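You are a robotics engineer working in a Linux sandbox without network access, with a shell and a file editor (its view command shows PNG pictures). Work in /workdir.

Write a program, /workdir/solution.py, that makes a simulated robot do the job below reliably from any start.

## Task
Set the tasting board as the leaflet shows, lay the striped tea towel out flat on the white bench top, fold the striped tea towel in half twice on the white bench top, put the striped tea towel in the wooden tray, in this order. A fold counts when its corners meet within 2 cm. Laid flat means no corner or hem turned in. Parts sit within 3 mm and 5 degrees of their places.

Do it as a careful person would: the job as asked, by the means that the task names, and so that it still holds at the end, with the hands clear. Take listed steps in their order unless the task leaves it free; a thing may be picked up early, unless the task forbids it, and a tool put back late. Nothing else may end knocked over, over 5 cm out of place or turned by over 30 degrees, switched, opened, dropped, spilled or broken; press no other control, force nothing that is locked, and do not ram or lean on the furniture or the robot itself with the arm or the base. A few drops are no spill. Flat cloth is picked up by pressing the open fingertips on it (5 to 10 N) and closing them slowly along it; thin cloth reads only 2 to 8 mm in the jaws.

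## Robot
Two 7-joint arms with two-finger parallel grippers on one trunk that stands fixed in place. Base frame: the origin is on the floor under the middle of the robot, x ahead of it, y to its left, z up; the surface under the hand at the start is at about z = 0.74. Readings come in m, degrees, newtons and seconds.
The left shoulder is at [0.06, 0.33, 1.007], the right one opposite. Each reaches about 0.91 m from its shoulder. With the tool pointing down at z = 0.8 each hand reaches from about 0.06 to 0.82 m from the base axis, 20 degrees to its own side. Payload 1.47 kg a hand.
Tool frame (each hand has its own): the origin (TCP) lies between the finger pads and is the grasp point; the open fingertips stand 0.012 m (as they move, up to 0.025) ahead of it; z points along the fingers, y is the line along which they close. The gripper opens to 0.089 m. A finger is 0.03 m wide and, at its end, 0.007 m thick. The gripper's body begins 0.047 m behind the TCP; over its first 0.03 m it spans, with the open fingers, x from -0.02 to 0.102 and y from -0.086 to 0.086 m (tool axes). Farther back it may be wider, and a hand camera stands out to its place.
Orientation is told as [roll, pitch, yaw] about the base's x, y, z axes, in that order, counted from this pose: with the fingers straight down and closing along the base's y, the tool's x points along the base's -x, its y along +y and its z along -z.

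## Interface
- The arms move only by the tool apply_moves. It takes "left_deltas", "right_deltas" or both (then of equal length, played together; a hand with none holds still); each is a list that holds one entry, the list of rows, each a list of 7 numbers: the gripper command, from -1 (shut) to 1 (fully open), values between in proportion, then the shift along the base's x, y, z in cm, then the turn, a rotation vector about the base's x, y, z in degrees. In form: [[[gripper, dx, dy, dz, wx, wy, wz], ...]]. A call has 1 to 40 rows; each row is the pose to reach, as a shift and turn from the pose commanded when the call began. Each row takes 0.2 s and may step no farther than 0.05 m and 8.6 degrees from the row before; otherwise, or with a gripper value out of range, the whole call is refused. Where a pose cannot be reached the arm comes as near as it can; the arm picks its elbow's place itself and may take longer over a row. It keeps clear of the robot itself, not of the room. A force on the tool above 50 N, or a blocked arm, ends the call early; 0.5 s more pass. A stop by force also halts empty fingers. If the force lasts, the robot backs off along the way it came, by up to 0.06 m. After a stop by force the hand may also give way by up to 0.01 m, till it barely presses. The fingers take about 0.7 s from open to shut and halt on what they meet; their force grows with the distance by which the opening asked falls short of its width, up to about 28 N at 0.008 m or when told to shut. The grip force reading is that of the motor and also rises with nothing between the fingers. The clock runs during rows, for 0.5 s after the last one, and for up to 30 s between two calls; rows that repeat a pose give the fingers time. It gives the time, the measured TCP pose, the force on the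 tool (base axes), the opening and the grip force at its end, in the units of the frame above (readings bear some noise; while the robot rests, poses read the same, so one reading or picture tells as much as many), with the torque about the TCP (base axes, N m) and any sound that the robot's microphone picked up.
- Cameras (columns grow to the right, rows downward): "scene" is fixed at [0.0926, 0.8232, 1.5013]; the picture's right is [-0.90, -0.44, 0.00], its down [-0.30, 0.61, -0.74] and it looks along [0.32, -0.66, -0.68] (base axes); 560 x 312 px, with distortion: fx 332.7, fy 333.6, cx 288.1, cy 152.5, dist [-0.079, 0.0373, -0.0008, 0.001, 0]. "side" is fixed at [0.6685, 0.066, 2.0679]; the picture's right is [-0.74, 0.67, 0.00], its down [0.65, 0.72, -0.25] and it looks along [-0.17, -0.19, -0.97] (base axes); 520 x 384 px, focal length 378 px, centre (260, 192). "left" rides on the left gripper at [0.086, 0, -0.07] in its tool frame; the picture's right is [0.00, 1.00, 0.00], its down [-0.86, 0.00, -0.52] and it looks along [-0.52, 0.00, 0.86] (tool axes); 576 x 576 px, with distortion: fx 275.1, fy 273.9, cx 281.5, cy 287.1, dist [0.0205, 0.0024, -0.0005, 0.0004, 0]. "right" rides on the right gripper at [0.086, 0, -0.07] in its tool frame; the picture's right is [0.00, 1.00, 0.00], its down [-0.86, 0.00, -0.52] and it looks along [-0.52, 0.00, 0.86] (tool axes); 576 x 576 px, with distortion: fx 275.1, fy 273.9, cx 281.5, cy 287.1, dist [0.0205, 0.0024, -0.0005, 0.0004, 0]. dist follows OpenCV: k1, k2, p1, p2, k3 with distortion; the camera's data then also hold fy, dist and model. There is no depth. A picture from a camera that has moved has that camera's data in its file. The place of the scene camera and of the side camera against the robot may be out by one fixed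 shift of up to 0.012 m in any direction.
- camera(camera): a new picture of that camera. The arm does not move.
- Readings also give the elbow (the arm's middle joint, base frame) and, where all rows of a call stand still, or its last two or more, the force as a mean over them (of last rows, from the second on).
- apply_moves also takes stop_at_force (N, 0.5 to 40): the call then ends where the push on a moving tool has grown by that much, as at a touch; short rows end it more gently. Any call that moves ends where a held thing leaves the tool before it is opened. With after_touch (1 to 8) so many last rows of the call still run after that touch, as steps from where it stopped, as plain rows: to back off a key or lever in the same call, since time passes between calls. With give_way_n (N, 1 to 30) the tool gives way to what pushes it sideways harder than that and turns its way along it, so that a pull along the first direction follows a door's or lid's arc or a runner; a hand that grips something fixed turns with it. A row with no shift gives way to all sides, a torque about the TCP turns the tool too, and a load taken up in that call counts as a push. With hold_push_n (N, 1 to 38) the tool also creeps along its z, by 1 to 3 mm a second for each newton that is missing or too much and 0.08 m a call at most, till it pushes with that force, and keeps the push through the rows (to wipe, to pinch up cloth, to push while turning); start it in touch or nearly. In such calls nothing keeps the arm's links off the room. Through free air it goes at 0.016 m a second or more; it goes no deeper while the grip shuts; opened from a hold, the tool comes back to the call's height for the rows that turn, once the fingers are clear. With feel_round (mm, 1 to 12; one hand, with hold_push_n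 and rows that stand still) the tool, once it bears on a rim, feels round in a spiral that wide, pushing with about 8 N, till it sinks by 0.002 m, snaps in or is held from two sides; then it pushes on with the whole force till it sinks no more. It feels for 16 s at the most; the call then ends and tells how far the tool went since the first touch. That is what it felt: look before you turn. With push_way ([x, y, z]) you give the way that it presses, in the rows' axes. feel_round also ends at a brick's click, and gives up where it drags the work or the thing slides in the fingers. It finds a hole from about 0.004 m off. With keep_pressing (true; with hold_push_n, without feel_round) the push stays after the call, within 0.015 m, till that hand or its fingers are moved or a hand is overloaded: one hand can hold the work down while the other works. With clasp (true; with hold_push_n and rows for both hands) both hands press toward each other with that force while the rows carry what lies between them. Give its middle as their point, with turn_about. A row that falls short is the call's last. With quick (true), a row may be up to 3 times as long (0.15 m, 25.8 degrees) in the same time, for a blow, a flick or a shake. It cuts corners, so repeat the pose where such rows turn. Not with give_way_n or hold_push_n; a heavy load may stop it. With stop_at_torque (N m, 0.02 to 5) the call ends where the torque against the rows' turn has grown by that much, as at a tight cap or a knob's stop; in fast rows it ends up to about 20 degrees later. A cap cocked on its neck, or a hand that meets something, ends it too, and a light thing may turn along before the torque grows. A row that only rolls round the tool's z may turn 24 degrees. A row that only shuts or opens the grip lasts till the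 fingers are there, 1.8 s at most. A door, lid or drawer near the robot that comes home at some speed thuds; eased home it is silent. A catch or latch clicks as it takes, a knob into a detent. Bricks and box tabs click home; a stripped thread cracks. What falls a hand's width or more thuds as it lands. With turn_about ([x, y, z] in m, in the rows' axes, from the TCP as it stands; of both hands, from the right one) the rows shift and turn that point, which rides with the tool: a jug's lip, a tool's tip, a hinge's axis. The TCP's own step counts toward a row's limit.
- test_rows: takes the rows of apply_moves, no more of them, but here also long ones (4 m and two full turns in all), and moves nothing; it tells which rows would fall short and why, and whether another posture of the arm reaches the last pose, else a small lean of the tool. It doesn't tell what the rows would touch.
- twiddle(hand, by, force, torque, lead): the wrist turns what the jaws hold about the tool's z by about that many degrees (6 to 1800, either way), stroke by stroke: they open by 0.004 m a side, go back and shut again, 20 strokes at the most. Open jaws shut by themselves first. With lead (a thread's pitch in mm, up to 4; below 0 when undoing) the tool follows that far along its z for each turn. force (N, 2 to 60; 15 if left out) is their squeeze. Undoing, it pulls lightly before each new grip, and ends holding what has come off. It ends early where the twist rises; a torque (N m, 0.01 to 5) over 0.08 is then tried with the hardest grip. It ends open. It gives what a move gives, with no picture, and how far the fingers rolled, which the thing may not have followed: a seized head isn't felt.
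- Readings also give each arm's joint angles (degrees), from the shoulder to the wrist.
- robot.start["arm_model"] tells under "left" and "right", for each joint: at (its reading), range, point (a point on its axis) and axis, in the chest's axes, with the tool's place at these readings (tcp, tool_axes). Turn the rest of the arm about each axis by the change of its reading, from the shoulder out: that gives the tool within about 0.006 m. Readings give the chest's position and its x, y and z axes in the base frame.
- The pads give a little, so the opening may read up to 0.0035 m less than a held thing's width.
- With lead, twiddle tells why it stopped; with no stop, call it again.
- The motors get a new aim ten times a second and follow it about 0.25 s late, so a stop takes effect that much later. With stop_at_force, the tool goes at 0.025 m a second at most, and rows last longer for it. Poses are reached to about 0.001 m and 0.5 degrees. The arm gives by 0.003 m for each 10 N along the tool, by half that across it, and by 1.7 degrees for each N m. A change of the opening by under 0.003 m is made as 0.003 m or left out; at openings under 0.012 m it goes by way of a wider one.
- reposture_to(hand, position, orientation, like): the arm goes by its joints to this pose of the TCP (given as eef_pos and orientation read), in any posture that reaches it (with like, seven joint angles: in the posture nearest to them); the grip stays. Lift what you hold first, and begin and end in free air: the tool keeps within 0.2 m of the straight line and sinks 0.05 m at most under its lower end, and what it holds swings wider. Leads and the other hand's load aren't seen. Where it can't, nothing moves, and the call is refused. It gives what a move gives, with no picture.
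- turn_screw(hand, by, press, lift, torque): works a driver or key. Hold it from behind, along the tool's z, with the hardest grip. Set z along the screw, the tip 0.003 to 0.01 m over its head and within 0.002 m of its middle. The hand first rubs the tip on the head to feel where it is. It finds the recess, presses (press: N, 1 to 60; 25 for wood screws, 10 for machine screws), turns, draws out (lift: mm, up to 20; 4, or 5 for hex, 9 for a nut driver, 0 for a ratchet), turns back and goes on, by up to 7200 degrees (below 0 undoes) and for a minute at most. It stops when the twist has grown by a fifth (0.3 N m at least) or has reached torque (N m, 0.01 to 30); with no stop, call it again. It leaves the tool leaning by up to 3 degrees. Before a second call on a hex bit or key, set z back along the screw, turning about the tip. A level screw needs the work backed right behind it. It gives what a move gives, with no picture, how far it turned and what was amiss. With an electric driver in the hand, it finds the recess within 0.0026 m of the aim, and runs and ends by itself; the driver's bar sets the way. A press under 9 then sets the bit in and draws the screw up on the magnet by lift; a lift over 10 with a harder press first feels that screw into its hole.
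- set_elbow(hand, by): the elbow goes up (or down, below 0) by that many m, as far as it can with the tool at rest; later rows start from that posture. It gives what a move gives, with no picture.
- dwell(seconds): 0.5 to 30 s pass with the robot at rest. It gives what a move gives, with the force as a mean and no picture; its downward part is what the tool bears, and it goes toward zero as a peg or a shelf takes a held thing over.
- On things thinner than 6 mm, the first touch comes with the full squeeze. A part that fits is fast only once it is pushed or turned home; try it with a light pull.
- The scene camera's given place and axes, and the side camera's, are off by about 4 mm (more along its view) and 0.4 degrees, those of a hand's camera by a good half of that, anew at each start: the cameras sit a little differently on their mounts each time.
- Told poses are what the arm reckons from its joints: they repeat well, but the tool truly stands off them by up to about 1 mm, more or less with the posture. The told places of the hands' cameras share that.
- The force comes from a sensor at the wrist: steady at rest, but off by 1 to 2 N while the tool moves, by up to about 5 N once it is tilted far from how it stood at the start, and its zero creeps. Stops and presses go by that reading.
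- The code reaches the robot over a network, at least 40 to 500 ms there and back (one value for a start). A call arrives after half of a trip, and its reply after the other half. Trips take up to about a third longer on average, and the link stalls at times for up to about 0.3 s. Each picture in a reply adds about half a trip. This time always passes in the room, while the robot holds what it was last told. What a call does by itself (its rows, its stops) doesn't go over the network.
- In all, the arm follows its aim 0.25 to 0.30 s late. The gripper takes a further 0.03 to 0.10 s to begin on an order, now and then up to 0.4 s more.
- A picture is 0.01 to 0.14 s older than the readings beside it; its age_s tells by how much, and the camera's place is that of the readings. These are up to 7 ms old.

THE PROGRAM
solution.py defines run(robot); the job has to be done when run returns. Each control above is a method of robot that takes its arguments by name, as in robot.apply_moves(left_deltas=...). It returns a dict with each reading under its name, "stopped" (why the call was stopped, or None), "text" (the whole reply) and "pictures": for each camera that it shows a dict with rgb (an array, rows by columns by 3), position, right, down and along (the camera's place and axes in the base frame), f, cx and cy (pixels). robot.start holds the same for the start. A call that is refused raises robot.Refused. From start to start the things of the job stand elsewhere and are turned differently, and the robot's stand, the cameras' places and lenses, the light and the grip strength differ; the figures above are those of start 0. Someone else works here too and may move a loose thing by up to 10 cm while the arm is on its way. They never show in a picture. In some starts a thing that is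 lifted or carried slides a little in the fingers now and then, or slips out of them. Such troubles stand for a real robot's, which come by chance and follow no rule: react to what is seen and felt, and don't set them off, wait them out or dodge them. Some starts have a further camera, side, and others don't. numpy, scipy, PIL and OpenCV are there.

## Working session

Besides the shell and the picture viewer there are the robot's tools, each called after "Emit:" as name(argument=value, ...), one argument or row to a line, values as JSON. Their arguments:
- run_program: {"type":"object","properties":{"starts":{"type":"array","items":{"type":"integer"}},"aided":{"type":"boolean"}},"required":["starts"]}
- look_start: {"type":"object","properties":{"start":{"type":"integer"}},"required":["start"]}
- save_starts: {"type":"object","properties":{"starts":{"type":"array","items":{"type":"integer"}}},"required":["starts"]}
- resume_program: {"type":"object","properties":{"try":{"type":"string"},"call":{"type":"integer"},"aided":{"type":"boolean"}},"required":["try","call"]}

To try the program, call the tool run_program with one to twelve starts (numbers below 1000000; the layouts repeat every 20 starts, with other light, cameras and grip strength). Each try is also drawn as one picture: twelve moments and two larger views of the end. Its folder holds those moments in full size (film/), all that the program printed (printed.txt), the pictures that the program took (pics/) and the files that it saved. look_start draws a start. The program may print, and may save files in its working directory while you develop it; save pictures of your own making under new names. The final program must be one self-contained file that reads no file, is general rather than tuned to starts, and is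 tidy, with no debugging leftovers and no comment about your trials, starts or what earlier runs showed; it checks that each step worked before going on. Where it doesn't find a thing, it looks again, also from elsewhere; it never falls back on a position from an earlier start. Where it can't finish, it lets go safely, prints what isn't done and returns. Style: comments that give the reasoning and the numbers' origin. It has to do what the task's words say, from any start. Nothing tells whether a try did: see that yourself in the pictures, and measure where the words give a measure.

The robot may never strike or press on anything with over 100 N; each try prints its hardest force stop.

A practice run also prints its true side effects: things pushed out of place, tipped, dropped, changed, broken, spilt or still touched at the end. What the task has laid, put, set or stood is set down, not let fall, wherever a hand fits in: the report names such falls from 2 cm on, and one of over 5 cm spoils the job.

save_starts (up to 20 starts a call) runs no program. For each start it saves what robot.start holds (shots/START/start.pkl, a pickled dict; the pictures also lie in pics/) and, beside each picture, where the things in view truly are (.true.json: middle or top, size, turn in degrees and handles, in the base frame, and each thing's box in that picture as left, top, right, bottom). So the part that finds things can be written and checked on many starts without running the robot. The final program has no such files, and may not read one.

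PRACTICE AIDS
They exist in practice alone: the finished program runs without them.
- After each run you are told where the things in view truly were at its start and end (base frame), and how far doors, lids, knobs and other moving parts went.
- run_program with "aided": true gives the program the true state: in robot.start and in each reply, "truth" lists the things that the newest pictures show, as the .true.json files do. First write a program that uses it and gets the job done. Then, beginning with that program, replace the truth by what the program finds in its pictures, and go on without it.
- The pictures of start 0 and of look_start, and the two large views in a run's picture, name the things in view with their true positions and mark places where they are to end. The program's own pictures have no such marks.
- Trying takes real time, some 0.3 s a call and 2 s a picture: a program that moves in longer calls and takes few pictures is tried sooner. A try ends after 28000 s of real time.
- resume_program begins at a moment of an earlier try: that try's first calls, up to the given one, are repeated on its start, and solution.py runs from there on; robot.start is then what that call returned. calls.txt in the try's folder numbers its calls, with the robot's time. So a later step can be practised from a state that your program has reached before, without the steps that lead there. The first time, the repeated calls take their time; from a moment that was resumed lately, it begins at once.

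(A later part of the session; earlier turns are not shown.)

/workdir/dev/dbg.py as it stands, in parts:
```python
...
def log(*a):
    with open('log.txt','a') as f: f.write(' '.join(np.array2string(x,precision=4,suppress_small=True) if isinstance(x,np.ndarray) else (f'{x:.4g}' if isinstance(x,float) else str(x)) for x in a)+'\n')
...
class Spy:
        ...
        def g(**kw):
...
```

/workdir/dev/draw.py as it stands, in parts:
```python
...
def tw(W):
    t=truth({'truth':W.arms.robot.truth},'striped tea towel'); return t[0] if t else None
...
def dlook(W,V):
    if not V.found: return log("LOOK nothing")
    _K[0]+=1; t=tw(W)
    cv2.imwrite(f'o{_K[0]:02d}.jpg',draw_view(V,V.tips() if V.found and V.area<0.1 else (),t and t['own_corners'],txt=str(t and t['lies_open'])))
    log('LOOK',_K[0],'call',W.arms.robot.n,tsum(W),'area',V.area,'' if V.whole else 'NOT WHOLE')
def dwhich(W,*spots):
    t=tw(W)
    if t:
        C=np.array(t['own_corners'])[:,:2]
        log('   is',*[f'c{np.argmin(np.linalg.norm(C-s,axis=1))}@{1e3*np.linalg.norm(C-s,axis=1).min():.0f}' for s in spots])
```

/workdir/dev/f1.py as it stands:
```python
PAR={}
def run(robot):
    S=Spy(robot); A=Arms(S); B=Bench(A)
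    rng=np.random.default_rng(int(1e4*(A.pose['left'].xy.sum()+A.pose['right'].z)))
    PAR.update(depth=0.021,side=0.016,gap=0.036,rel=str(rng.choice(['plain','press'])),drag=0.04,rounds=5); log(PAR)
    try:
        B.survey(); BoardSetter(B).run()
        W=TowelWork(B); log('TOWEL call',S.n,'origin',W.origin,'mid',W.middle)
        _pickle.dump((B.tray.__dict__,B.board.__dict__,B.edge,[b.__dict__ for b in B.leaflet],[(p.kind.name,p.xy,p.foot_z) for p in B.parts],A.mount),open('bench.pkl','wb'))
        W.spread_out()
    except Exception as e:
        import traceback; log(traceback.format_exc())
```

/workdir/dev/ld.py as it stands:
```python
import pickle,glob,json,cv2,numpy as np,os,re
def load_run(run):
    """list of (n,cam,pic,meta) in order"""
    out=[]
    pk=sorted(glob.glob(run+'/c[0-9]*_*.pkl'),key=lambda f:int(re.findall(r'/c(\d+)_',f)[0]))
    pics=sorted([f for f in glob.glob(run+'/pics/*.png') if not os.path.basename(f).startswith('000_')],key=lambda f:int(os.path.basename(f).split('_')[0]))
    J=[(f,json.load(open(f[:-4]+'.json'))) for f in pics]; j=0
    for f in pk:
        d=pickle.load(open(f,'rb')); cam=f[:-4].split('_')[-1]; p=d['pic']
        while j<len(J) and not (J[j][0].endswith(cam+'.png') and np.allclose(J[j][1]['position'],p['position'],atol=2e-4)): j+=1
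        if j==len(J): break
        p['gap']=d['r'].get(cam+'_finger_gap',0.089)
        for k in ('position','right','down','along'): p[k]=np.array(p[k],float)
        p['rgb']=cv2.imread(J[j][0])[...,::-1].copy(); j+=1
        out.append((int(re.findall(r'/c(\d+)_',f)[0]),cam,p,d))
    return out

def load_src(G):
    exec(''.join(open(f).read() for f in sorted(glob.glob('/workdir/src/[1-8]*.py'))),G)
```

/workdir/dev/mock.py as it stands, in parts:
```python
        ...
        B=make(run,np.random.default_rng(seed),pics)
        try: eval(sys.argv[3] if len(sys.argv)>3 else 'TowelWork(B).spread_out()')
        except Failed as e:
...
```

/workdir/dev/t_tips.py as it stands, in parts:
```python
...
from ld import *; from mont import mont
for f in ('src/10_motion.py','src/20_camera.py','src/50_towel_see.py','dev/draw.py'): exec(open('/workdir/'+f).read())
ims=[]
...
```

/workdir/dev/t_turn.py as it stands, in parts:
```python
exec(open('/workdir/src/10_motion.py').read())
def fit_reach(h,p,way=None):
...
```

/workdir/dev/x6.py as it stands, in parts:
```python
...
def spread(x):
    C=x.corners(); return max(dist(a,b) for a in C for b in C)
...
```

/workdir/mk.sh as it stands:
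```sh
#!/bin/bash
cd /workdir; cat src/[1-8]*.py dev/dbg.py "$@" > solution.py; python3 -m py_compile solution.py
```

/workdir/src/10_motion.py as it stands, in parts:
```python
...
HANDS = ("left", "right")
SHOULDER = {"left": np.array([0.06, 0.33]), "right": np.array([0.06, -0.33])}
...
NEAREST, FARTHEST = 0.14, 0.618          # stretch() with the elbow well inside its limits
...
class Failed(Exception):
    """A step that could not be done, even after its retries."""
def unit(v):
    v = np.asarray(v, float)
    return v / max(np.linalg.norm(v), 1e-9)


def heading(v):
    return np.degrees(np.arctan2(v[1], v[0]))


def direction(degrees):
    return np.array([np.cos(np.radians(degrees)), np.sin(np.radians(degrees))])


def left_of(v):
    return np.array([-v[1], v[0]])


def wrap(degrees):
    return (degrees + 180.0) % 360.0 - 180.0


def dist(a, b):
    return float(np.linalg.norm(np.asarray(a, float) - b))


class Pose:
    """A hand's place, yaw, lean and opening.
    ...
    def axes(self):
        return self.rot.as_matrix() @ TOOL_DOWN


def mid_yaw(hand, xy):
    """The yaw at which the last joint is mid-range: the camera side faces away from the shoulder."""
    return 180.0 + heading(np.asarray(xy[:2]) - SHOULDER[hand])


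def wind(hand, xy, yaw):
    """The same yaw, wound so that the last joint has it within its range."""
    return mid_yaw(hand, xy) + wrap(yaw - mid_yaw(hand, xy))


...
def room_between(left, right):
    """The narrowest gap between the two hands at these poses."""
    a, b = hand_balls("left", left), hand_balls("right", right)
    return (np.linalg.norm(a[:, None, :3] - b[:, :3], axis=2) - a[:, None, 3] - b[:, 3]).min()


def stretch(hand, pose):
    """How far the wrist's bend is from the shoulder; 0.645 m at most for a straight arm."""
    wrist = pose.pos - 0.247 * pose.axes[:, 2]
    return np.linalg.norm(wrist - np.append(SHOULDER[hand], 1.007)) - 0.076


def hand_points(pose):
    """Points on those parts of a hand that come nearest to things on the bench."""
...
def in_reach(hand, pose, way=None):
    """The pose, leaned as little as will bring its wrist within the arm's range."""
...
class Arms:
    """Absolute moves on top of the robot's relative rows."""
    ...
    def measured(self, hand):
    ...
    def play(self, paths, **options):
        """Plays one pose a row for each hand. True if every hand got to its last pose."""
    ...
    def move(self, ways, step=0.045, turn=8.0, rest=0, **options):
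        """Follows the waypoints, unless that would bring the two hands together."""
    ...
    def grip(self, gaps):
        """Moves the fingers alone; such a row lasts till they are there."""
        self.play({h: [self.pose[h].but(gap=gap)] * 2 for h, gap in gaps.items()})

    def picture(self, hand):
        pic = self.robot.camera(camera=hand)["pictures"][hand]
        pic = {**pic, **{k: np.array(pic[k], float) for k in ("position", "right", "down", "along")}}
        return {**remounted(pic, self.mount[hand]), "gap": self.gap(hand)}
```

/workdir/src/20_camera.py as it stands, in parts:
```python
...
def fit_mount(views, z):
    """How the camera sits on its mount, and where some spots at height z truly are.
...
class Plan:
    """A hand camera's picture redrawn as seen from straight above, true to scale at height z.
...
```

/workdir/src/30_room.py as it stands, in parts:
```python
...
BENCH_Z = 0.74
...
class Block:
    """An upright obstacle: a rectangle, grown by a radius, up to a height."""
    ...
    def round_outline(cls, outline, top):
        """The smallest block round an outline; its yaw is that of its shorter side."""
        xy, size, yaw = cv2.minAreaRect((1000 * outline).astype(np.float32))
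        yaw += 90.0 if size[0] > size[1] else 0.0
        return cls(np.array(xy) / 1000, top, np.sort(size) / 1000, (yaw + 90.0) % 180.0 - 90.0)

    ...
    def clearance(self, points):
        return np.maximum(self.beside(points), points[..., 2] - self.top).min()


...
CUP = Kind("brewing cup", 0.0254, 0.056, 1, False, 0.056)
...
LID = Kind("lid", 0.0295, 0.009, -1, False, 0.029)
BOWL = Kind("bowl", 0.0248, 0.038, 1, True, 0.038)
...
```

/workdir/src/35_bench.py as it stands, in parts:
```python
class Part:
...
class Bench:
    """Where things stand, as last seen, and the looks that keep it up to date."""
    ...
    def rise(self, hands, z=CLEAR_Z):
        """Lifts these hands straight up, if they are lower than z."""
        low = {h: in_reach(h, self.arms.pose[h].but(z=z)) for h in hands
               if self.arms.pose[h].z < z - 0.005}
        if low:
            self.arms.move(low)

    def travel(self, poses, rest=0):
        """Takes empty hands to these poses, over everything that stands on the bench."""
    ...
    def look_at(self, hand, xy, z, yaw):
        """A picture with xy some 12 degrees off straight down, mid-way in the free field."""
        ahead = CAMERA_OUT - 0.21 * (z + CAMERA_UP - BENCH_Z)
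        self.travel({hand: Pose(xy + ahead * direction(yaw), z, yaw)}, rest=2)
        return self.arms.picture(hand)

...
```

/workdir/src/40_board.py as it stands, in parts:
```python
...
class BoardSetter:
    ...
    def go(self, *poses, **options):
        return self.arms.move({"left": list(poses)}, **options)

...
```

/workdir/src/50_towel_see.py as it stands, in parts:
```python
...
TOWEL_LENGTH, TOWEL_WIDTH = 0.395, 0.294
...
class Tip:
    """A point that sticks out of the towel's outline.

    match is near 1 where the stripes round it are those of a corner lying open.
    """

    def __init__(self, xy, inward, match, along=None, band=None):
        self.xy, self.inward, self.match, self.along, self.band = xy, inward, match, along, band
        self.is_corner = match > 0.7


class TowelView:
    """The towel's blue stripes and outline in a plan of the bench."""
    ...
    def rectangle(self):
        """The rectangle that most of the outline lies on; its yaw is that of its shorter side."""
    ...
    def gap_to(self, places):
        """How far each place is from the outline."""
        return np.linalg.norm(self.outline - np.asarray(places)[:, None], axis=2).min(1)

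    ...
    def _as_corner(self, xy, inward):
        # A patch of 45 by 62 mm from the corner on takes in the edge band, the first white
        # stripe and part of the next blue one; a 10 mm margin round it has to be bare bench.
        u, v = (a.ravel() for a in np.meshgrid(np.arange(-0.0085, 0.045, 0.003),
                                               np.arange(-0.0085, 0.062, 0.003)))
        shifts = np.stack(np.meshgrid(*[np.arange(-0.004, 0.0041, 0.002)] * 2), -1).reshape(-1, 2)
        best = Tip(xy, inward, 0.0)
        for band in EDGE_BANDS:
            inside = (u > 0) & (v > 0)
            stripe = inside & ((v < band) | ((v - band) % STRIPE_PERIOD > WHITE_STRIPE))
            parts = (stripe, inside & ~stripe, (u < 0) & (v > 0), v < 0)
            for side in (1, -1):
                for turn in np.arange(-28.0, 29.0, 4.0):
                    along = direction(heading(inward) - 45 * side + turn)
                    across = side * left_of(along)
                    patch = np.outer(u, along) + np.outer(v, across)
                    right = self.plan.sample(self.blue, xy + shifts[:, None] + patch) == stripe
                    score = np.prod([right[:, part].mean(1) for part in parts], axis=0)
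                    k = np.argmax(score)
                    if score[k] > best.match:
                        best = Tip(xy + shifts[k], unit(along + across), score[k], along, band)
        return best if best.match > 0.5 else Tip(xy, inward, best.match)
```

View /workdir/v/a.jpg

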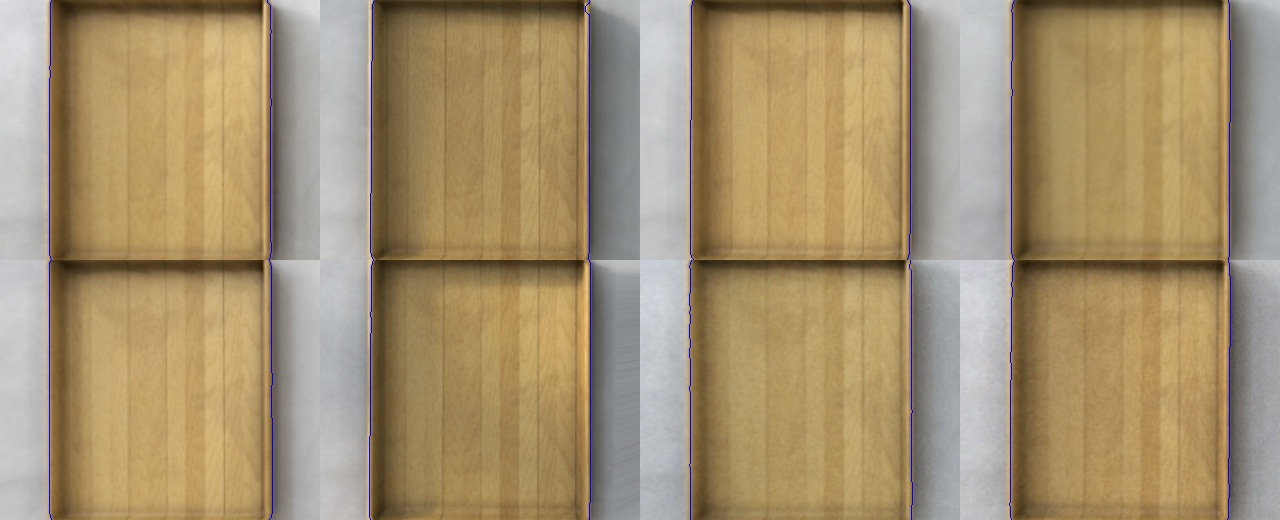

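```bash
cd /workdir && cat dev/x5.py | cut -c1-260; for r in runs/014_start9 runs/015_start9 runs/016_start9; do echo $r; grep -v '^  #' $r/log.txt | grep -v '^        T' | tr '\n' ' ' | sed 's/  */ /g' | cut -c1-1500; echo; done
```

```text
BXY=(0.696,-0.11)
def frame(x):
    C=x.corners(); o=np.argsort(C[:,0]); n=sorted(o[:2],key=lambda i:-C[i,1]); f=sorted(o[2:],key=lambda i:-C[i,1])
    return n,f
def spread(x):
    C=x.corners(); return max(dist(a,b) for a in C for b in C)
def run(robot):
    x=X(robot); A=x.A; x.k=1; e=x.edge; cy=x.cy
    x.look(); n,f=frame(x); C=x.corners()
    M=[(C[i,:2]+C[j,:2])/2 for i,j in zip(n,f)]
    u=unit(M[0]-M[1]); d=dist(*M)-0.032
    def L(c,th,z,d,yl,gap=0,ln=0,tl=0):
        u=direction(th)
        return {'left':fit_reach('left',Pose(c+u*d/2,z,th+yl,-u*ln+tl*left_of(u),gap)),'right':fit_reach('right',Pose(c-u*d/2,z,th,u*ln,gap))}
    c=(M[0]+M[1])/2; th=heading(u)
    G=L(c,th,0.765,d,0,0.05); x.reach2(G); x.pinch(G)
    x.go(L(c,th,0.98,d,0),step=0.025,rest=1); log('hang',x.corners())
    c=np.array([e+0.19,cy]); y=direction(60)
    x.go(L(c+0.12*y,150,0.98,d,0,tl=15),step=0.025,turn=6,rest=4); log('hang',x.corners(),room_between(A.pose['left'],A.pose['right']))
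    W=[L(c+t*y,150,z,d,0,tl=15) for t,z in ((0.04,0.94),(-0.07,0.80),(-0.10,0.773))]
    x.go({h:[w[h] for w in W] for h in HANDS},step=0.02); log('laid',x.corners())
    A.play({h:[A.pose[h].but(gap=0.04)]*2 for h in HANDS})
    x.go({h:A.pose[h].but(z=0.9) for h in HANDS}); x.go({'left':Pose([0.36,0.33],1.0,270)})
    x.look(); log('end',x.corners())
    R=cv2.minAreaRect(x.V.outline.astype(np.float32)); log(R)
    C=x.corners(); m=C[:,:2].mean(0); u=left_of(unit(C[np.argmax(C[:,0]),:2]-C[np.argmin(C[:,0]),:2])); 
    o=np.argsort(C[:,0]); u=left_of(unit(C[o[2:],:2].mean(0)-C[o[:2],:2].mean(0)))
    w=0.195; d=w-0.032; c=m-u*w/2; th=heading(u); log('th',th)
    G=L(c,th,0.765,d,180,0.05,6); x.reach2(G); x.pinch(G); A.picture('left'); A.picture('right')
    x.go(L(c,th,0.93,d,180,0,6),step=0.025,rest=1); log('hang2',x.corners()); A.picture('left')
    c=np.array([e+0.2,cy]); a=np.array([1.,0])
    x.go(L(c-0.1*a,90,0.93,d,180,0,6),step=0.025,rest=3)
    W=[L(c+t*a,90,z,d,180,0,6) for t,z in ((-0.02,0.89),(0.06,0.80),(0.09,0.776))]
    x.go({h:[w[h] for w in W] for h in HANDS},step=0.02); log('laid2',x.corners())
    A.play({h:[A.pose[h].but(gap=0.04)]*2 for h in HANDS})
    x.look(); log('end2',x.corners(),spread(x))
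    pts=x.V.outline; far=pts[np.abs(pts[:,1]-x.V.centre[1])<0.01,0].max()
    G={'right':Pose([far-0.008,x.V.centre[1]],0.765,90,gap=0.05)}
    x.go({'right':G['right'].but(z=0.82)}); A.picture('right'); x.pinch(G); A.picture('right')
    p=A.pose['right']; x.go({'right':p.but(z=0.96)},step=0.02,rest=2); log('hang3',x.corners()); A.picture('right'); A.picture('scene')
    t=np.array([x.bx-0.16,x.by-0.36])
    x.go({'right':p.but(xy=t-0.085*a,z=0.96)},step=0.025,rest=3)
    x.go({'right':[p.but(xy=t+k*a,z=z) for k,z in ((-0.075,0.93),(-0.02,0.895),(0.045,0.805),(0.07,0.781))]},step=0.02); log('laid3',x.corners())
    A.play({'right':[A.pose['right'].but(gap=0.035)]*2}); x.go({'right':A.pose['right'].but(z=0.88)}); x.go({'right':Pose(t,0.98,90)}); A.picture('right'); log('end3',x.corners(),spread(x),x.tw())
runs/014_start9
LOOK 2 call 3 sides [0.284 0.3886 0.2921 0.3952 0.4935 0.479 ] z [0.751 0.741 0.747 0.743] 0.98 0.751 PINCH {'left': 0.0028, 'right': 0.0028} hang [[ 0.528 -0.292 0.771] [ 0.542 -0.01 0.77 ] [ 0.558 0.005 0.771] [ 0.559 -0.286 0.769]] hang [[ 0.73 -0.135 0.772] [ 0.484 0.01 0.772] [ 0.477 0.03 0.772] [ 0.734 -0.108 0.771]] 0.07144 laid [[ 0.696 -0.197 0.741] [ 0.444 -0.055 0.749] [ 0.432 -0.039 0.751] [ 0.691 -0.177 0.747]] LOOK 3 call 18 sides [0.2838 0.0202 0.2876 0.0206 0.3018 0.2701] z [0.741 0.748 0.75 0.746] 0.5 0.76 end [[ 0.698 -0.187 0.741] [ 0.45 -0.049 0.748] [ 0.439 -0.032 0.75 ] [ 0.693 -0.167 0.746]] ((0.5192264914512634, -0.1887127012014389), (0.19537866115570068, 0.30309584736824036), 61.725135803222656) th 61.46 PINCH {'left': 0.0116, 'right': 0.004} hang2 [[ 0.575 -0.179 0.741] [ 0.513 -0.176 0.745] [ 0.541 -0.093 0.776] [ 0.578 -0.104 0.789]] laid2 [[ 0.541 -0.171 0.741] [ 0.491 -0.169 0.764] [ 0.511 -0.06 0.742] [ 0.557 -0.042 0.741]]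 LOOK 4 call 34 sides [0.0531 0.1106 0.049 0.1291 0.1147 0.1433] z [0.741 0.756 0.746 0.741] 0.28 0.774 end2 [[ 0.54 -0.171 0.741] [ 0.487 -0.168 0.756] [ 0.511 -0.06 0.746] [ 0.557 -0.043 0.741]] 0.144 PINCH {'right': 0.0024} hang3 [[ 0.593 -0.161 0.741] [ 0.561 -0.18 0.741] [ 0.681 -0.103 0.803] [ 0.691 -0.093 0.81 ]] laid3 [[ 0.52 -0.38 0.748] [ 0.421 -0.401 0.754] [ 0.488 -0.426 0.757] [ 0.513 -0.412 0.748]] end3 [[ 0.52 -0.38 0.747] [ 0.421 -0.401 0.754] [ 0.486 -0.42 0.761] [ 0.525 -0.41 0.746]] 0.1047 {'name': 'striped 

runs/015_start9
LOOK 4 call 3 sides [0.2838 0.0202 0.2876 0.0206 0.3018 0.2701] z [0.741 0.748 0.75 0.746] 0.5 0.76 th 61.46 PINCH {'left': 0.0112, 'right': 0.004} UNJAM left 0.0044 LIFTED {'left': 0.0044, 'right': 0.0036} hang2 [[ 0.567 -0.123 0.768] [ 0.56 -0.115 0.778] [ 0.554 -0.109 0.773] [ 0.583 -0.111 0.792]] laid2 [[ 0.487 -0.09 0.741] [ 0.484 -0.085 0.749] [ 0.478 -0.081 0.76 ] [ 0.522 -0.073 0.741]] LOOK 5 call 20 sides [0.005 0.0072 0.0449 0.0389 0.012 0.0402] z [0.741 0.749 0.761 0.741] 0.25 0.774 end2 [[ 0.487 -0.09 0.741] [ 0.484 -0.086 0.749] [ 0.478 -0.082 0.761] [ 0.522 -0.073 0.741]] 0.04916 PINCH {'right': 0.0036} LIFTED {'right': 0.0036} hang3 [[ 0.458 -0.254 0.741] [ 0.455 -0.253 0.75 ] [ 0.433 -0.268 0.742] [ 0.495 -0.228 0.741]] laid3 [[ 0.454 -0.411 0.747] [ 0.45 -0.412 0.756] [ 0.424 -0.432 0.746] [ 0.492 -0.38 0.747]] end3 [[ 0.454 -0.422 0.748] [ 0.449 -0.423 0.757] [ 0.424 -0.442 0.746] [ 0.491 -0.392 0.748]] 0.08362 0.27 0.779 

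runs/016_start9
LOOK 2 call 3 sides [0.284 0.3886 0.2921 0.3952 0.4935 0.479 ] z [0.751 0.741 0.747 0.743] 0.98 0.751 PINCH {'left': 0.0028, 'right': 0.0024} hang (-144,20,-209) (140,2,-205) (154,-13,-204) (-137,-11,-210) hang (-144,24,-208) (139,8,-205) (154,-8,-205) (-137,-6,-210) tilt 12 (-108,24,-230) (159,-16,-174) (175,-32,-169) (-100,-6,-232) tilt 0 (-144,22,-209) (139,6,-205) (154,-11,-204) (-137,-12,-210) tilt -12 (-153,23,-179) (100,5,-226) (117,-7,-226) (-157,-36,-174) tilt 0 (-143,22,-209) (140,2,-205) (154,-17,-204) (-137,-8,-210) tilt 25 (-66,25,-243) (180,-24,-134) (162,-67,-131) (-57,-3,-246) tilt 0 (-144,20,-209) (140,3,-205) (153,-16,-203) (-137,-8,-209) tilt -25 (-154,28,-147) (55,17,-240) (72,-5,-241) (-148,-61,-141) tilt 0 (-140,22,-209) (138,-13,-203) (152,-26,-202) (-136,-6,-211) tilt 12 (-107,23,-229) (163,-16,-173) (174,-39,-168) (-100,-5,-232) tilt 0 (-141,24,-208) (139,4,-206) (154,-14,-204) (-137,-10,-210) shake 0.02 (-141,23,-208) (140,3,-206) (153,-17,-204) (-137,-7,-210) shake 0.04 (-141,23,-208) (139,1,-205) (153,-19,-203) (-138,-8,-210) stretch (-141,23,-207) (139,-0,-204) (154,-12,-202) (-137,-5,-209) 0.2609 0.256 
```

```bash
cd /workdir && cp -r src /workdir/dev/src_026 && python3 - <<'E'
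import re
def sub(f,a,b):
    s=open(f).read(); assert s.count(a)==1,(f,a,s.count(a)); open(f,'w').write(s.replace(a,b))
sub('src/10_motion.py','''    def picture(self, hand):''','''    def elbow_is_out(self, hand):
        """With the elbow swung far out, the first joint meets its stop on inward reaches."""
        return abs(self.reply[hand + "_joint angles"][2]) > 40

    def repose(self, hand, joints):
        """Keeps the hand's pose, in the posture nearest to these joint angles."""
        try:
            self.reply = self.robot.reposture_to(hand=hand, position=self.reply[hand + "_eef_pos"],
                                                 orientation=self.reply[hand + "_orientation"], like=joints)
        except self.robot.Refused:
            return   # nothing has moved, and the present posture mostly serves too
        self.pose[hand] = self.measured(hand)

    def picture(self, hand):''')
sub('src/50_towel_see.py','''    match is near 1 where the stripes round it are those of a corner lying open.
    """

    def __init__(self, xy, inward, match, along=None, band=None):
        self.xy, self.inward, self.match, self.along, self.band = xy, inward, match, along, band
        self.is_corner = match > 0.7
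''','''    match is near 1 where the stripes round it are those of a corner lying open; side and
    hem are then the ways in which the long edge and the short one run from it.
    """

    def __init__(self, xy, inward, match, side=None, hem=None):
        self.xy, self.inward, self.match, self.side, self.hem = xy, inward, match, side, hem
        self.is_open = match > 0.75
''')
sub('src/50_towel_see.py','score[k], along, band)','score[k], along, across)')
E
cat > src/60_cloth.py <<'E'


# ---------------------------------------------------------------------------- holding cloth

TOUCH_Z = 0.7665      # the TCP's height with nearly shut fingertips on a layer of cloth
HANG_Z = 1.18         # the towel's length hangs free from here
HOLDING = 0.0013      # empty jaws read less, a doubled layer 0.002 or more
PINCH_GAP = 0.048     # a narrower strip is too stiff to buckle up between the fingers
OTHER = {"left": "right", "right": "left"}
PARKED = {"left": Pose((0.33, 0.55), 1.02, 200), "right": Pose((0.36, -0.6), 1.02, 160)}
PARKED_JOINTS = [-40, -15, 0, 125, 0, 72, 0]   # the elbow straight above the line of the arm


class Slipped(Failed):
    """The cloth is not in every hand that should have it."""


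class Line:
    """Two hands on a line, with their fingers closing across it.

    The heading points from the right hand to the left; flips: each hand's yaw against it.
    """

    def __init__(self, middle, heading, span, flips):
        self.middle, self.heading, self.span, self.flips = np.array(middle), heading, span, flips

    @classmethod
    def through(cls, poses, flips):
        left, right = poses["left"].xy, poses["right"].xy
        return cls((left + right) / 2, wrap(heading(left - right) - 90.0) + 90.0, dist(left, right), flips)

    def but(self, **changes):
        return Line(**{**vars(self), **changes})

    def holding(self, z):
        """Shut hands, leaned as little as reach and the room between them call for."""
        way = direction(self.heading)
        for splay in range(0, 31, 5):
            poses = {}
            for hand, side in zip(HANDS, (1, -1)):
                xy = self.middle + side * self.span / 2 * way
                lean = splay * unit(0.7 * unit(xy - SHOULDER[hand]) - side * way)
                yaw = within_turn(hand, xy, self.heading + self.flips[hand])
                poses[hand] = in_reach(hand, Pose(xy, z, yaw, lean, 0.0))
            if room_between(*poses.values()) > 0.012:
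                break
        return poses


def within_turn(hand, xy, yaw):
    """The nearest yaw that keeps the last joint (175 degrees each way) off its stops."""
    return np.clip(yaw, mid_yaw(hand, xy) - 162, mid_yaw(hand, xy) + 162)


class ClothHands:
    """Pinching, lifting and laying cloth."""

    def __init__(self, bench):
        self.bench, self.arms = bench, bench.arms

    @property
    def holders(self):
        return [h for h in HANDS if self.arms.pose[h].gap == 0.0 and self.arms.gap(h) >= HOLDING]

    def pinch_choices(self, hand, spot, yaws, gap=PINCH_GAP):
        """The poses that can pinch a spot, each with its cost; the best yaws come first.

        The hand may pitch, but not roll: that would lift one finger off the cloth.
        """
        choices = []
        for rank, yaw in enumerate(yaws):
            for pitch in (0, 7, -7, 14, -14, 21, -21, 28, -28):
                pose = Pose(spot, TOUCH_Z + 0.0002 * abs(pitch), wind(hand, spot, yaw), pitch * direction(yaw), gap)
                if (pose.yaw == within_turn(hand, spot, pose.yaw) and spot[0] > self.bench.edge + 0.012
                        and NEAREST < stretch(hand, pose) < FARTHEST + 0.012
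                        and self.bench.clearance(hand_points(pose)) > 0.003):
                    choices.append((abs(pitch) + 4 * rank, pose))
        return sorted(choices, key=lambda c: c[0])

    def plan(self, choices):
        """The cheapest poses that leave room between the hands; None if there are none."""
        both = [choices.get(h, [(0.0, self.arms.pose[h])])[:30] for h in HANDS]
        for _, left, right in sorted(((a + b, l, r) for a, l in both[0] for b, r in both[1]),
                                     key=lambda plan: plan[0]):
            if room_between(left, right) > 0.015:
                return {h: p for h, p in zip(HANDS, (left, right)) if h in choices}
        return None

    def approach(self, poses):
        """Each hand turns to its yaw while it is still well apart from the other one."""
        goals = {**self.arms.pose, **poses}
        for hand in sorted(poses, reverse=True):
            away = 0.06 * unit(goals[hand].xy - goals[OTHER[hand]].xy)
            self.bench.travel({hand: poses[hand].but(xy=poses[hand].xy + away, z=0.9)})
        self.arms.move({h: [p.but(z=0.85), p.but(z=p.z + 0.012)] for h, p in poses.items()},
                       step=0.025, rest=1)

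    def pinch(self, poses, push=7):
        """Presses the open fingertips on the cloth and shuts them slowly along it."""
        self.approach(poses)
        for _ in range(3):
            # The fingers are only told a row at a time if the rows differ in place, too.
            shares = (1, 1, 1, 1, 0.85, 0.7, 0.55, 0.4, 0.25, 0, 0, 0)
            self.arms.play({h: [self.arms.pose[h].but(gap=poses[h].gap * share,
                                                      xy=self.arms.pose[h].xy + (0.0002 * (k % 2) * (k > 3), 0))
                                for k, share in enumerate(shares)] for h in poses}, hold_push_n=push)
            log('pinched',*[self.arms.gap(h) for h in poses])
            poses = {h: p.but(gap=p.gap + 0.008) for h, p in poses.items() if h not in self.holders}
            if not poses:
                return
            self.arms.move({h: p.but(z=p.z + 0.012, gap=0.0) for h, p in poses.items()})
            self.arms.grip({h: p.gap for h, p in poses.items()})
        raise Slipped("the cloth could not be pinched")

    def follow(self, stations, step=0.03, rest=0, **options):
        """Takes the holding hands through these poses; raises Slipped if one is empty then."""
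        self.arms.move({h: [s[h] for s in stations] for h in stations[0]}, step, 7.0, rest, **options)
        if any(h not in self.holders for h in stations[0]):
            log('SLIPPED',*[self.arms.gap(h) for h in stations[0]])
            raise Slipped("the cloth slipped from the fingers")

    def raised(self, hands, by):
        return {h: in_reach(h, self.arms.pose[h].but(z=self.arms.pose[h].z + by)) for h in hands}

    def release(self, hands, gap=0.045):
        self.arms.grip({h: gap for h in hands})
        self.arms.move(self.raised(hands, 0.04), step=0.02)

    def unpinch(self, hands, way):
        """Undoes a pinch on the bench: one finger stands, the other wipes the pleat out this way."""
        gaps = (0.0, 0.0, 0.0, *np.arange(0.013, PAR.get('wipe',0.05), 0.006), PAR.get('wipe',0.05))
        self.arms.play({h: [self.arms.pose[h].but(gap=gap, xy=self.arms.pose[h].xy + gap / 2 * np.asarray(way))
                            for gap in (*gaps, gaps[-1])] for h in hands}, hold_push_n=PAR.get('wpush',3))
        self.arms.move(self.raised(hands, 0.04), step=0.02)

    def park(self, hand):
        """Takes an empty hand out of the other one's way and view."""
        pose = self.arms.pose[hand]
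        if dist(pose.xy, PARKED[hand].xy) > 0.01:
            away = 0.07 * unit(pose.xy - self.arms.pose[OTHER[hand]].xy)
            self.bench.travel({hand: pose.but(xy=pose.xy + away, z=max(pose.z, 0.92))})
            self.bench.travel({hand: PARKED[hand]})
        if self.arms.elbow_is_out(hand):
            self.arms.repose(hand, PARKED_JOINTS)
E
cat > src/70_towel.py <<'E'


# ---------------------------------------------------------------------------- laying the towel out

# A pinch raises a pleat. Along the short hem it lets the towel hang as a plane sheet; any other
# pleat runs on down the towel as a fold. Such a sound grip is this far from the hem and from
# the long edge, so that both fingertips bear fully on the cloth.
FROM_HEM, FROM_SIDE = 0.032, 0.017

# flip: the hand's yaw against the hands' line at which the cloth is not twisted.
Grip = namedtuple("Grip", "flip sound")


class TowelSpreader:
    def __init__(self, bench):
        self.bench, self.arms, self.hands = bench, bench.arms, ClothHands(bench)
        # The towel has room only with its length along x, in the lane between tray and board.
        # Places on the bench count from the lane's near right corner.
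        self.origin = np.array([bench.edge + 0.018, bench.tray.corners[:, 1].max()])
        width = bench.board.corners[:, 1].min() - self.origin[1]
        self.middle = min(width / 2, 0.185)
        self.lane = self.origin + (TOWEL_LENGTH / 2, self.middle)
        self.grips = {}   # of the hands that hold, in the order of taking hold

    def see(self, hand, middle, z=1.14, yaw=180):
        if self.arms.elbow_is_out(hand):
            self.hands.park(hand)
        pic = self.bench.look_at(hand, middle - 0.03 * direction(yaw), z, yaw)
        return TowelView(Plan(pic, BENCH_Z + 0.002, middle, 0.4))

    def look(self):
        """The whole towel from above, wherever it is."""
        self.bench.rise(HANDS)
        self.hands.park("left")
        middle, z, view = self.lane, 1.14, None
        for aside in ((-0.1, 0.25), (0.0, -0.3), (-0.15, 0.0), (0.0, 0.0)):
            seen = self.see("right", middle, z)
            view = seen if seen.found else view
            if seen.found and seen.whole:
                break
            middle, z = seen.centre if seen.found else self.lane + aside, 1.17
        if view is None:
            raise Failed("the towel was not found")
        dlook(self,view)
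        return view

    def spread_out(self):
        """Lays the towel flat, and gives the view that shows it so."""
        for _ in range(PAR.get('rounds',12)):
            view = self.look()
            faults = self.faults(view)
            log('faults',faults)
            if faults is not None and faults.max() < PAR.get('flat',0.009):
                return view
            try:
                if faults is None or not self.lay_again(view, faults):
                    self.unfurl(view)
            except Failed as e:
                log('EXC',e)
            self.put_down()
        raise Failed("the towel does not lie flat")

    def faults(self, view):
        """How far the near corners, the far ones and the hems are drawn in; None if it isn't spread."""
        shape = view.rectangle()
        if view.area < 0.8 * TOWEL_LENGTH * TOWEL_WIDTH or abs(shape.axes[1, 0]) < 0.85:
            return None
        short = np.maximum((TOWEL_WIDTH, TOWEL_LENGTH) - shape.size, 0.0)
        corners = shape.corners
        hems = view.gap_to(np.linspace(corners, np.roll(corners, 1, 0), 9)[1:-1].reshape(-1, 2))
        corners = view.gap_to(corners[np.argsort(corners[:, 0])])
        return np.array([corners[:2].max(), corners[2:].max(), hems.max(), *short])

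    def lay_again(self, view, faults):
        """Takes the near hem of a spread towel and lays it anew. False if it is out of reach."""
        shape = view.rectangle()
        side = shape.axes[1] * np.sign(shape.axes[1, 0])
        corners = sorted(sorted(shape.corners, key=lambda c: c[0])[:2], key=lambda c: -c[1])
        choices = {}
        for hand, corner, hem in zip(HANDS, corners, (-left_of(side), left_of(side))):
            # A corner that is turned in is taken where the cloth now ends.
            tip = view.outline[np.argmin((view.outline - corner) @ (side + hem))]
            corner = corner if dist(tip, corner) < 0.006 else tip
            choices[hand] = self.hands.pinch_choices(hand, corner + FROM_HEM * side + FROM_SIDE * hem,
                                                     [heading(side) + 90.0])
        poses = self.hands.plan(choices)
        if poses:
            self.grips = dict.fromkeys(HANDS, Grip(0.0, True))
            self.hands.pinch(poses)
            line = self.draw_taut()
            # Only the hem that ends up near can be let go neatly, and only if it was taken neatly.
            if faults[0] < 0.012 and not (self.just_toward and faults[4] > 0.009):
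                self.lay_toward(line)
            else:
                self.lay_away(line)
        return bool(poses)

    just_toward = False

    def unfurl(self, view):
        """Goes hand over hand from corner to corner, till the hands have a short hem.

        What hangs lowest from any spot is a corner, and from a corner it is the opposite one.
        Held by that diagonal and laid down, the towel shows its other two corners.
        """
        self.take_first(view)
        for _ in range(5):
            if len(self.grips) == 1 and not self.trail(*self.grips):
                return
            line = self.draw_taut()
            if line.span > 0.41:
                self.lay_diagonal(line)
            elif 0.22 < line.span < 0.29 and all(g.sound for g in self.grips.values()):
                return self.lay_toward(line)
            else:
                older, newer = self.grips
                worse = newer if self.grips[older].sound and not self.grips[newer].sound else older
                self.hands.follow([line.but(middle=self.lane, span=min(line.span, 0.2)).holding(HANG_Z + 0.03)], 0.04)
                self.let_go(worse)
                self.hands.park(worse)

    def let_go(self, hand):
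        self.hands.release([hand])
        del self.grips[hand]

    def take(self, hand, tip, toward, depth=0.022):
        """Pinches a tip, with the pleat pointing toward where the other hand is to hold.

        False if the hand cannot get at it.
        """
        spot = tip.xy + depth * tip.inward
        if tip.is_open:
            spot, toward = tip.xy + FROM_HEM * tip.side + FROM_SIDE * tip.hem, tip.hem
        along = heading(toward if hand == "right" else -toward)
        turns = (0, 10, -10) if tip.is_open else (0, 20, -20, 40, -40)
        yaws = [along + turn + flip for turn in turns for flip in (0, 180)]
        poses = self.hands.plan({hand: self.hands.pinch_choices(hand, spot, yaws)})
        if poses:
            log('take',hand[0],round(100*tip.match),'yaw',round(poses[hand].yaw)); dwhich(self,tip.xy)
            self.hands.pinch(poses)
            self.grips[hand] = Grip(180.0 * (abs(wrap(poses[hand].yaw - along)) > 90), tip.is_open)
        return bool(poses)

    def take_first(self, view):
        """Takes the likeliest corner, with the left hand if it reaches: that one is to keep it."""
        self.grips = {}
        tips = sorted(view.tips(), key=lambda t: -t.match - 1.5 * dist(t.xy, view.centre))
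        for tip in tips + [Tip(view.centre, direction(0), 0.0)]:
            for hand in HANDS:
                self.hands.park(OTHER[hand]) if hand == "right" or dist(self.arms.pose["right"].xy, tip.xy) < 0.3 else None
                # Of a heap, the fingers should get no more than the outermost fold.
                if self.take(hand, tip, tip.inward, depth=0.012):
                    return
        raise Failed("the hands cannot get at the towel")

    def trail(self, hand):
        """Hangs the towel from this hand and draws it out; True once the other hand has its end."""
        # The longest free stretch of the bench runs from behind the tray to before the board.
        start, end = self.origin + {"left": [(0.25, 0.12), (0.0, 0.48)], "right": [(0.09, 0.29), (0.41, -0.04)]}[hand]
        flip, other = self.grips[hand].flip, OTHER[hand]
        # The end falls open or shut by how it hangs. The left hand needs it open, so for it
        # the towel is turned and trailed again.
        for yaw in (125.0 + flip, 215.0, 305.0 - flip)[:3 if other == "left" else 1]:
            pose = self.arms.pose[hand]
            stations = [{hand: in_reach(hand, pose.but(z=max(pose.z, 0.95)))}]
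            for t, z in ((0.0, 1.27), (0.12, 1.21), (0.85, 0.9), (1.0, 0.83)):
                xy = start + t * (end - start)
                stations.append({hand: in_reach(hand, Pose(xy, z, within_turn(hand, xy, yaw), gap=0.0))})
            self.hands.park(other)
            self.hands.follow(stations[:2], step=0.04, rest=4)
            self.hands.follow(stations[2:], step=0.04)
            view = self.see(other, start + 0.2 * (end - start))
            log('trail',hand[0],yaw,flip); dlook(self,view)
            tips = [t for t in view.tips() if dist(t.xy, end) > 0.14] if view.found else []
            tips.sort(key=lambda t: -dist(t.xy, end) - 0.08 * t.match)
            if not tips or tips[0].is_open or dist(tips[0].xy, end) < 0.3:
                break
        return any(self.take(other, tip, end - tip.xy) for tip in tips[:3])

    def draw_taut(self):
        """Lifts the towel with both hands and draws it taut between them. Gives their line."""
        flips = {h: g.flip for h, g in self.grips.items()}
        line = Line.through(self.arms.pose, flips)
        held = line.but(middle=self.origin + (0.1, self.middle), heading=90.0, span=max(line.span - 0.01, 0.18))
        halfway = line.but(middle=(line.middle + held.middle) / 2, heading=(line.heading + 90.0) / 2,
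                           span=line.span - 0.01)
        self.hands.follow([self.hands.raised(HANDS, 0.04)], step=0.02)
        self.hands.follow([halfway.holding(1.03), held.holding(HANG_Z)], step=0.035, rest=2)
        self.hands.follow([held.but(span=0.49).holding(HANG_Z)], stop_at_force=2.5)
        log('span',Line.through(self.arms.pose,flips).span,*[h[0]+str(int(g.flip))+'us'[int(g.sound)] for h,g in self.grips.items()])
        return held.but(span=Line.through(self.arms.pose, flips).span - 0.003)

    def lay(self, line, y, track):
        """Lays the hanging towel down. track: the hands' x in the lane and height over the bench."""
        stations = [line.but(middle=self.origin + (x, y)).holding(TOUCH_Z + up) for x, up in track]
        self.hands.follow(stations[:1], step=0.03, rest=4)
        self.hands.follow(stations[1:])

    def lay_diagonal(self, line):
        """Lays down the two triangles, 0.235 deep, that hang from a diagonal; takes a tip of one."""
        # The right hand stops above the tray's rim, so that the left tip stays clear of the board.
        self.lay(line, 0.19, [(0.29, 0.26), (0.21, 0.2), (0.02, 0.04)])
        self.let_go("right")
        view = self.see("right", self.origin + (0.2, 0.17))
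        dlook(self,view)
        held = self.arms.pose["left"].xy
        if self.grips["left"].sound and view.found:
            for tip in view.tips():
                tip.is_open = tip.match > 0.6 and 0.23 < dist(tip.xy, held) < 0.31 and tip.hem @ unit(held - tip.xy) > 0.9
                if tip.is_open and self.take("right", tip, tip.hem):
                    return
        self.arms.move({"left": in_reach("left", self.arms.pose["left"].but(z=TOUCH_Z + 0.01, xy=held + (0.02, 0)))})
        self.let_go("left")
        self.take_first(self.look())

    def lay_away(self, line):
        """Draws the free hem up over the bench's edge, which smooths it; it stays within reach."""
        start = max(-0.045, 0.19 - self.origin[0])
        self.lay(line, self.middle, [(start, 0.415), (start, 0.345), (0.108, 0.255), (0.338, 0.035), (0.378, 0.008)])
        self.hands.release(HANDS)
        self.just_toward = False; log('away')

    def lay_toward(self, line):
        """Lays the free hem down at the far end and draws it along a little, which straightens it."""
        self.lay(line, self.middle, [(0.47, 0.385), (0.35, 0.325), (0.085, 0.035), (0.048, 0.003)])
        self.hands.unpinch(HANDS, (-1.0, 0.0))
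        self.just_toward = True; log('toward')

    def put_down(self):
        """Lowers what the hands still hold over the lane and lets go."""
        holders = self.hands.holders
        if len(holders) == 2:
            self.arms.grip({holders.pop(): 0.045})
        for hand in holders:
            self.bench.rise([OTHER[hand]])
            self.hands.park(OTHER[hand])
            pose = self.arms.pose[hand]
            xy = np.clip(pose.xy, self.lane - (0.1, 0.05), self.lane + (0.1, 0.05))
            self.arms.move({hand: [in_reach(hand, Pose(xy, z, within_turn(hand, xy, pose.yaw), gap=0.0))
                                   for z in (max(pose.z, 0.87), 0.79)]}, step=0.03)
            self.hands.release([hand])
E
cat > src/80_fold.py <<'E'


# ---------------------------------------------------------------------------- folding the towel

class TowelFolder:
    def __init__(self, spreader):
        self.spreader, self.bench = spreader, spreader.bench
        self.arms, self.hands = spreader.arms, spreader.hands

    def measure_flat(self, middle):
        """The flat towel's corners, from three sides; that also tells the right camera's mount."""
        self.arms.mount["right"] = np.zeros(6)
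        views = []
        for yaw, z in ((90, 1.13), (180, 1.08), (270, 1.13)):
            view = self.spreader.see("right", middle, z, yaw)
            corners = view.rectangle().corners
            views.append((view.plan.pic, np.array(sorted(corners, key=lambda c: heading(c - middle)))))
            log('view',view.whole,view.rectangle().xy,view.rectangle().size,view.rectangle().yaw)
        self.arms.mount["right"], corners = fit_mount(views, BENCH_Z + 0.002)
        log('mount',self.arms.mount['right']); dcorners(self,corners)
        return corners

    def fold_first(self, corners):
        """Pinches both long edges at their middles and lifts: the halves fall together."""
        near_right, far_right, far_left, near_left = corners
        left, right = (near_left + far_left) / 2, (near_right + far_right) / 2
        across = unit(left - right)
        spots = {"left": left - FROM_SIDE * across, "right": right + FROM_SIDE * across}
        poses = self.hands.plan({h: self.hands.pinch_choices(h, xy, [heading(across)], PAR['gap1']) for h, xy in spots.items()})
        if not poses:
            raise Failed("the towel's middle is out of reach")
        self.hands.pinch(poses)
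        line = Line.through(poses, dict.fromkeys(HANDS, 0.0))
        self.hands.follow([line.holding(0.82), line.holding(0.985)], step=0.025, rest=1)
        dhang(self)
        self.spreader.lay(line.but(heading=90.0), self.spreader.middle,
                          [(0.31, 0.215), (0.23, 0.175), (0.11, 0.035), (0.08, 0.007)])
        dhang(self)
        self.hands.release(HANDS, 0.04)

    def fold_second(self, shape):
        along = shape.axes[0] * np.sign(shape.axes[0, 0])
        across = left_of(along)
        poses = self.hands.plan({"right": self.hands.pinch_choices("right", shape.xy + PAR['off2'] * across, [heading(along) + 180.0], PAR['gap2'])})
        self.hands.pinch(poses)
        pose = poses["right"].but(gap=0.0)
        self.hands.follow([{"right": pose.but(z=0.935)}], step=0.02, rest=1)
        dhang(self)
        stations = [{"right": pose.but(xy=shape.xy + s * across, z=z)} for s, z in ((0.09, 0.935), (0.03, 0.885), (-0.045, 0.80), (-0.075, 0.777))]
        self.hands.follow(stations[:1], step=0.02, rest=3)
        self.hands.follow(stations[1:], step=0.02)
        dhang(self)
        self.hands.release(["right"], 0.04)
E
cat >> dev/draw.py <<'E'
def dcorners(W,corners):
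    t=tw(W)
    if t:
        C=np.array(t['own_corners'])[:,:2]
        log('   corner errors',*[tuple(int(round(1e3*v)) for v in c-C[np.argmin(np.linalg.norm(C-c,axis=1))]) for c in corners])
def dhang(W):
    t=tw(W)
    if t:
        C=np.array(t['own_corners']); m=C.mean(0)
        log('   corners',np.round(m,3),*[str(tuple(int(round(1e3*v)) for v in c-m)).replace(' ','') for c in C])
def save_bench(B):
    _pickle.dump((B.tray.__dict__,B.board.__dict__,B.edge,[b.__dict__ for b in B.leaflet],[(p.kind.name,p.xy,p.foot_z) for p in B.parts],B.arms.mount),open('bench.pkl','wb'))
def load_bench(B,data):
    import base64
    tray,board,B.edge,leaf,parts,B.arms.mount=_pickle.loads(base64.b64decode(data))
    blk=lambda d:Block(d['xy'],d['top'],d['size'],d['yaw'],d['radius'])
    B.tray,B.board,B.leaflet=blk(tray),blk(board),[blk(d) for d in leaf]
    B.parts=[Part({k.name:k for k in (CUP,LID,BOWL)}[n],xy,z) for n,xy,z in parts]
E
cat > dev/bb.sh <<'E'
#!/bin/bash
# bb.sh RUN -> dev/_bench.py
echo "BENCH_DATA='$(base64 -w0 /workdir/runs/$1/bench.pkl)'" > /workdir/dev/_bench.py
E
chmod +x dev/bb.sh; dev/bb.sh 026_start13
cat > dev/r1.py <<'E'
def run(robot):
    S=Spy(robot); A=Arms(S); B=Bench(A); load_bench(B,BENCH_DATA); save_bench(B)
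    PAR.update(rounds=4,gap1=0.05,gap2=0.056,off2=0.0058); log(PAR)
    try:
        W=TowelSpreader(B); log('TOWEL call',S.n,'origin',W.origin,'mid',W.middle)
        F=TowelFolder(W)
        v=W.spread_out()
        F.fold_first(F.measure_flat(v.centre))
        v=W.look(); dhang(W); log(v.rectangle().size,Block.round_outline(v.outline,0).size)
        F.fold_second(v.rectangle())
        v=W.look(); dhang(W); log(v.rectangle().size,Block.round_outline(v.outline,0).size)
    except Exception as e:
        import traceback; log(traceback.format_exc())
E
sed -i "s/'PAR':dict(.*)}/'dhang':lambda *a:None,'dcorners':lambda *a:None,'PAR':dict(rounds=4,gap1=0.05,gap2=0.056,off2=0.0058)}/; s/TowelWork/TowelSpreader/" dev/mock.py
./mk.sh dev/draw.py dev/_bench.py dev/r1.py && time python3 dev/mock.py 026 2
```

```text
{('hit right0', 'lay_again/lay_toward/lay/follow'): 5, ('hit right0', 'lay_again/lay_toward/unpinch/play'): 5, ('hit right0', 'lay_again/lay_toward/unpinch/move'): 5}
real	2m4.408s
user	2m0.044s
sys	0m5.832s
```

Emit:
resume_program(
  try="026_start13",
  call=148,
  aided=true,
)

```text
start 13: the program crashed; ended at 353 s after 0 calls; force stops 0; side effects: none; picture: runs/027_start13/film.png
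truly, at the start (base frame, m): tasting board middle [0.631, 0.199, 0.749], turned -5.0 degrees; brewing cup middle [0.652, 0.419, 0.768], turned 30.0 degrees; china lid middle [0.712, 0.511, 0.754], turned -106.0 degrees; tasting bowl middle [0.485, 0.395, 0.759], turned -62.0 degrees; tasting bowl middle [0.459, 0.487, 0.759], turned -19.0 degrees; tasting bowl middle [0.446, 0.115, 0.759], turned -171.0 degrees; striped tea towel middle [0.6, -0.014, 0.757], its own corners [[0.501, -0.031, 0.741], [0.583, -0.05, 0.741], [0.686, 0.082, 0.741], [0.561, 0.1, 0.741]], 26% lying open; white bench top top [0.696, -0.01, 0.74], turned -90.0 degrees; towel tray top [0.536, -0.37, 0.745], turned -90.0 degrees; wooden tray middle [0.536, -0.37, 0.752], turned -90.0 degrees
truly, at the end (base frame, m): tasting board middle [0.631, 0.199, 0.749], turned -5.0 degrees; brewing cup middle [0.597, 0.237, 0.779], turned 26.0 degrees; china lid middle [0.598, 0.236, 0.814], turned -109.0 degrees; tasting bowl middle [0.664, 0.161, 0.771], turned -42.0 degrees; tasting bowl middle [0.592, 0.167, 0.771], turned 137.0 degrees; tasting bowl middle [0.669, 0.231, 0.771], turned -62.0 degrees; striped tea towel middle [0.55, -0.084, 0.742], its own corners [[0.371, 0.065, 0.741], [0.37, -0.232, 0.741], [0.742, -0.228, 0.741], [0.745, 0.063, 0.741]], 97% lying open; white bench top top [0.696, -0.01, 0.74], turned -90.0 degrees; towel tray top [0.536, -0.37, 0.745], turned -90.0 degrees
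Traceback (most recent call last):
  File "solution.py", line 1664, in run
    PAR.update(rounds=4,gap1=0.05,gap2=0.056,off2=0.0058); log(PAR)
    ^^^
NameError: name 'PAR' is not defined
```

```bash
cd /workdir && echo "PAR={}" >> dev/draw.py && sed -i '1{/^PAR={}/d}' dev/f1.py && ./mk.sh dev/draw.py dev/_bench.py dev/r1.py && wc -l solution.py
```

```text
1675 solution.py
```

Emit:
resume_program(
  try="026_start13",
  call=148,
  aided=true,
)

```text
start 13: the program ran to its end; ended at 456 s after 35 calls; force stops 0; side effects: none; picture: runs/028_start13/film.png
truly, at the start (base frame, m): tasting board middle [0.631, 0.199, 0.749], turned -5.0 degrees; brewing cup middle [0.652, 0.419, 0.768], turned 30.0 degrees; china lid middle [0.712, 0.511, 0.754], turned -106.0 degrees; tasting bowl middle [0.485, 0.395, 0.759], turned -62.0 degrees; tasting bowl middle [0.459, 0.487, 0.759], turned -19.0 degrees; tasting bowl middle [0.446, 0.115, 0.759], turned -171.0 degrees; striped tea towel middle [0.6, -0.014, 0.757], its own corners [[0.501, -0.031, 0.741], [0.583, -0.05, 0.741], [0.686, 0.082, 0.741], [0.561, 0.1, 0.741]], 26% lying open; white bench top top [0.696, -0.01, 0.74], turned -90.0 degrees; towel tray top [0.536, -0.37, 0.745], turned -90.0 degrees; wooden tray middle [0.536, -0.37, 0.752], turned -90.0 degrees
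truly, at the end (base frame, m): tasting board middle [0.631, 0.199, 0.749], turned -5.0 degrees; brewing cup middle [0.597, 0.237, 0.779], turned 26.0 degrees; china lid middle [0.598, 0.236, 0.814], turned -109.0 degrees; tasting bowl middle [0.664, 0.161, 0.771], turned -42.0 degrees; tasting bowl middle [0.592, 0.167, 0.771], turned 137.0 degrees; tasting bowl middle [0.669, 0.231, 0.771], turned -62.0 degrees; striped tea towel middle [0.618, -0.085, 0.742], its own corners [[0.717, 0.074, 0.744], [0.708, -0.217, 0.743], [0.45, -0.247, 0.747], [0.419, 0.043, 0.751]], 83% lying open; white bench top top [0.696, -0.01, 0.74], turned -90.0 degrees; towel tray top [0.536, -0.37, 0.745], turned -90.0 degrees
```

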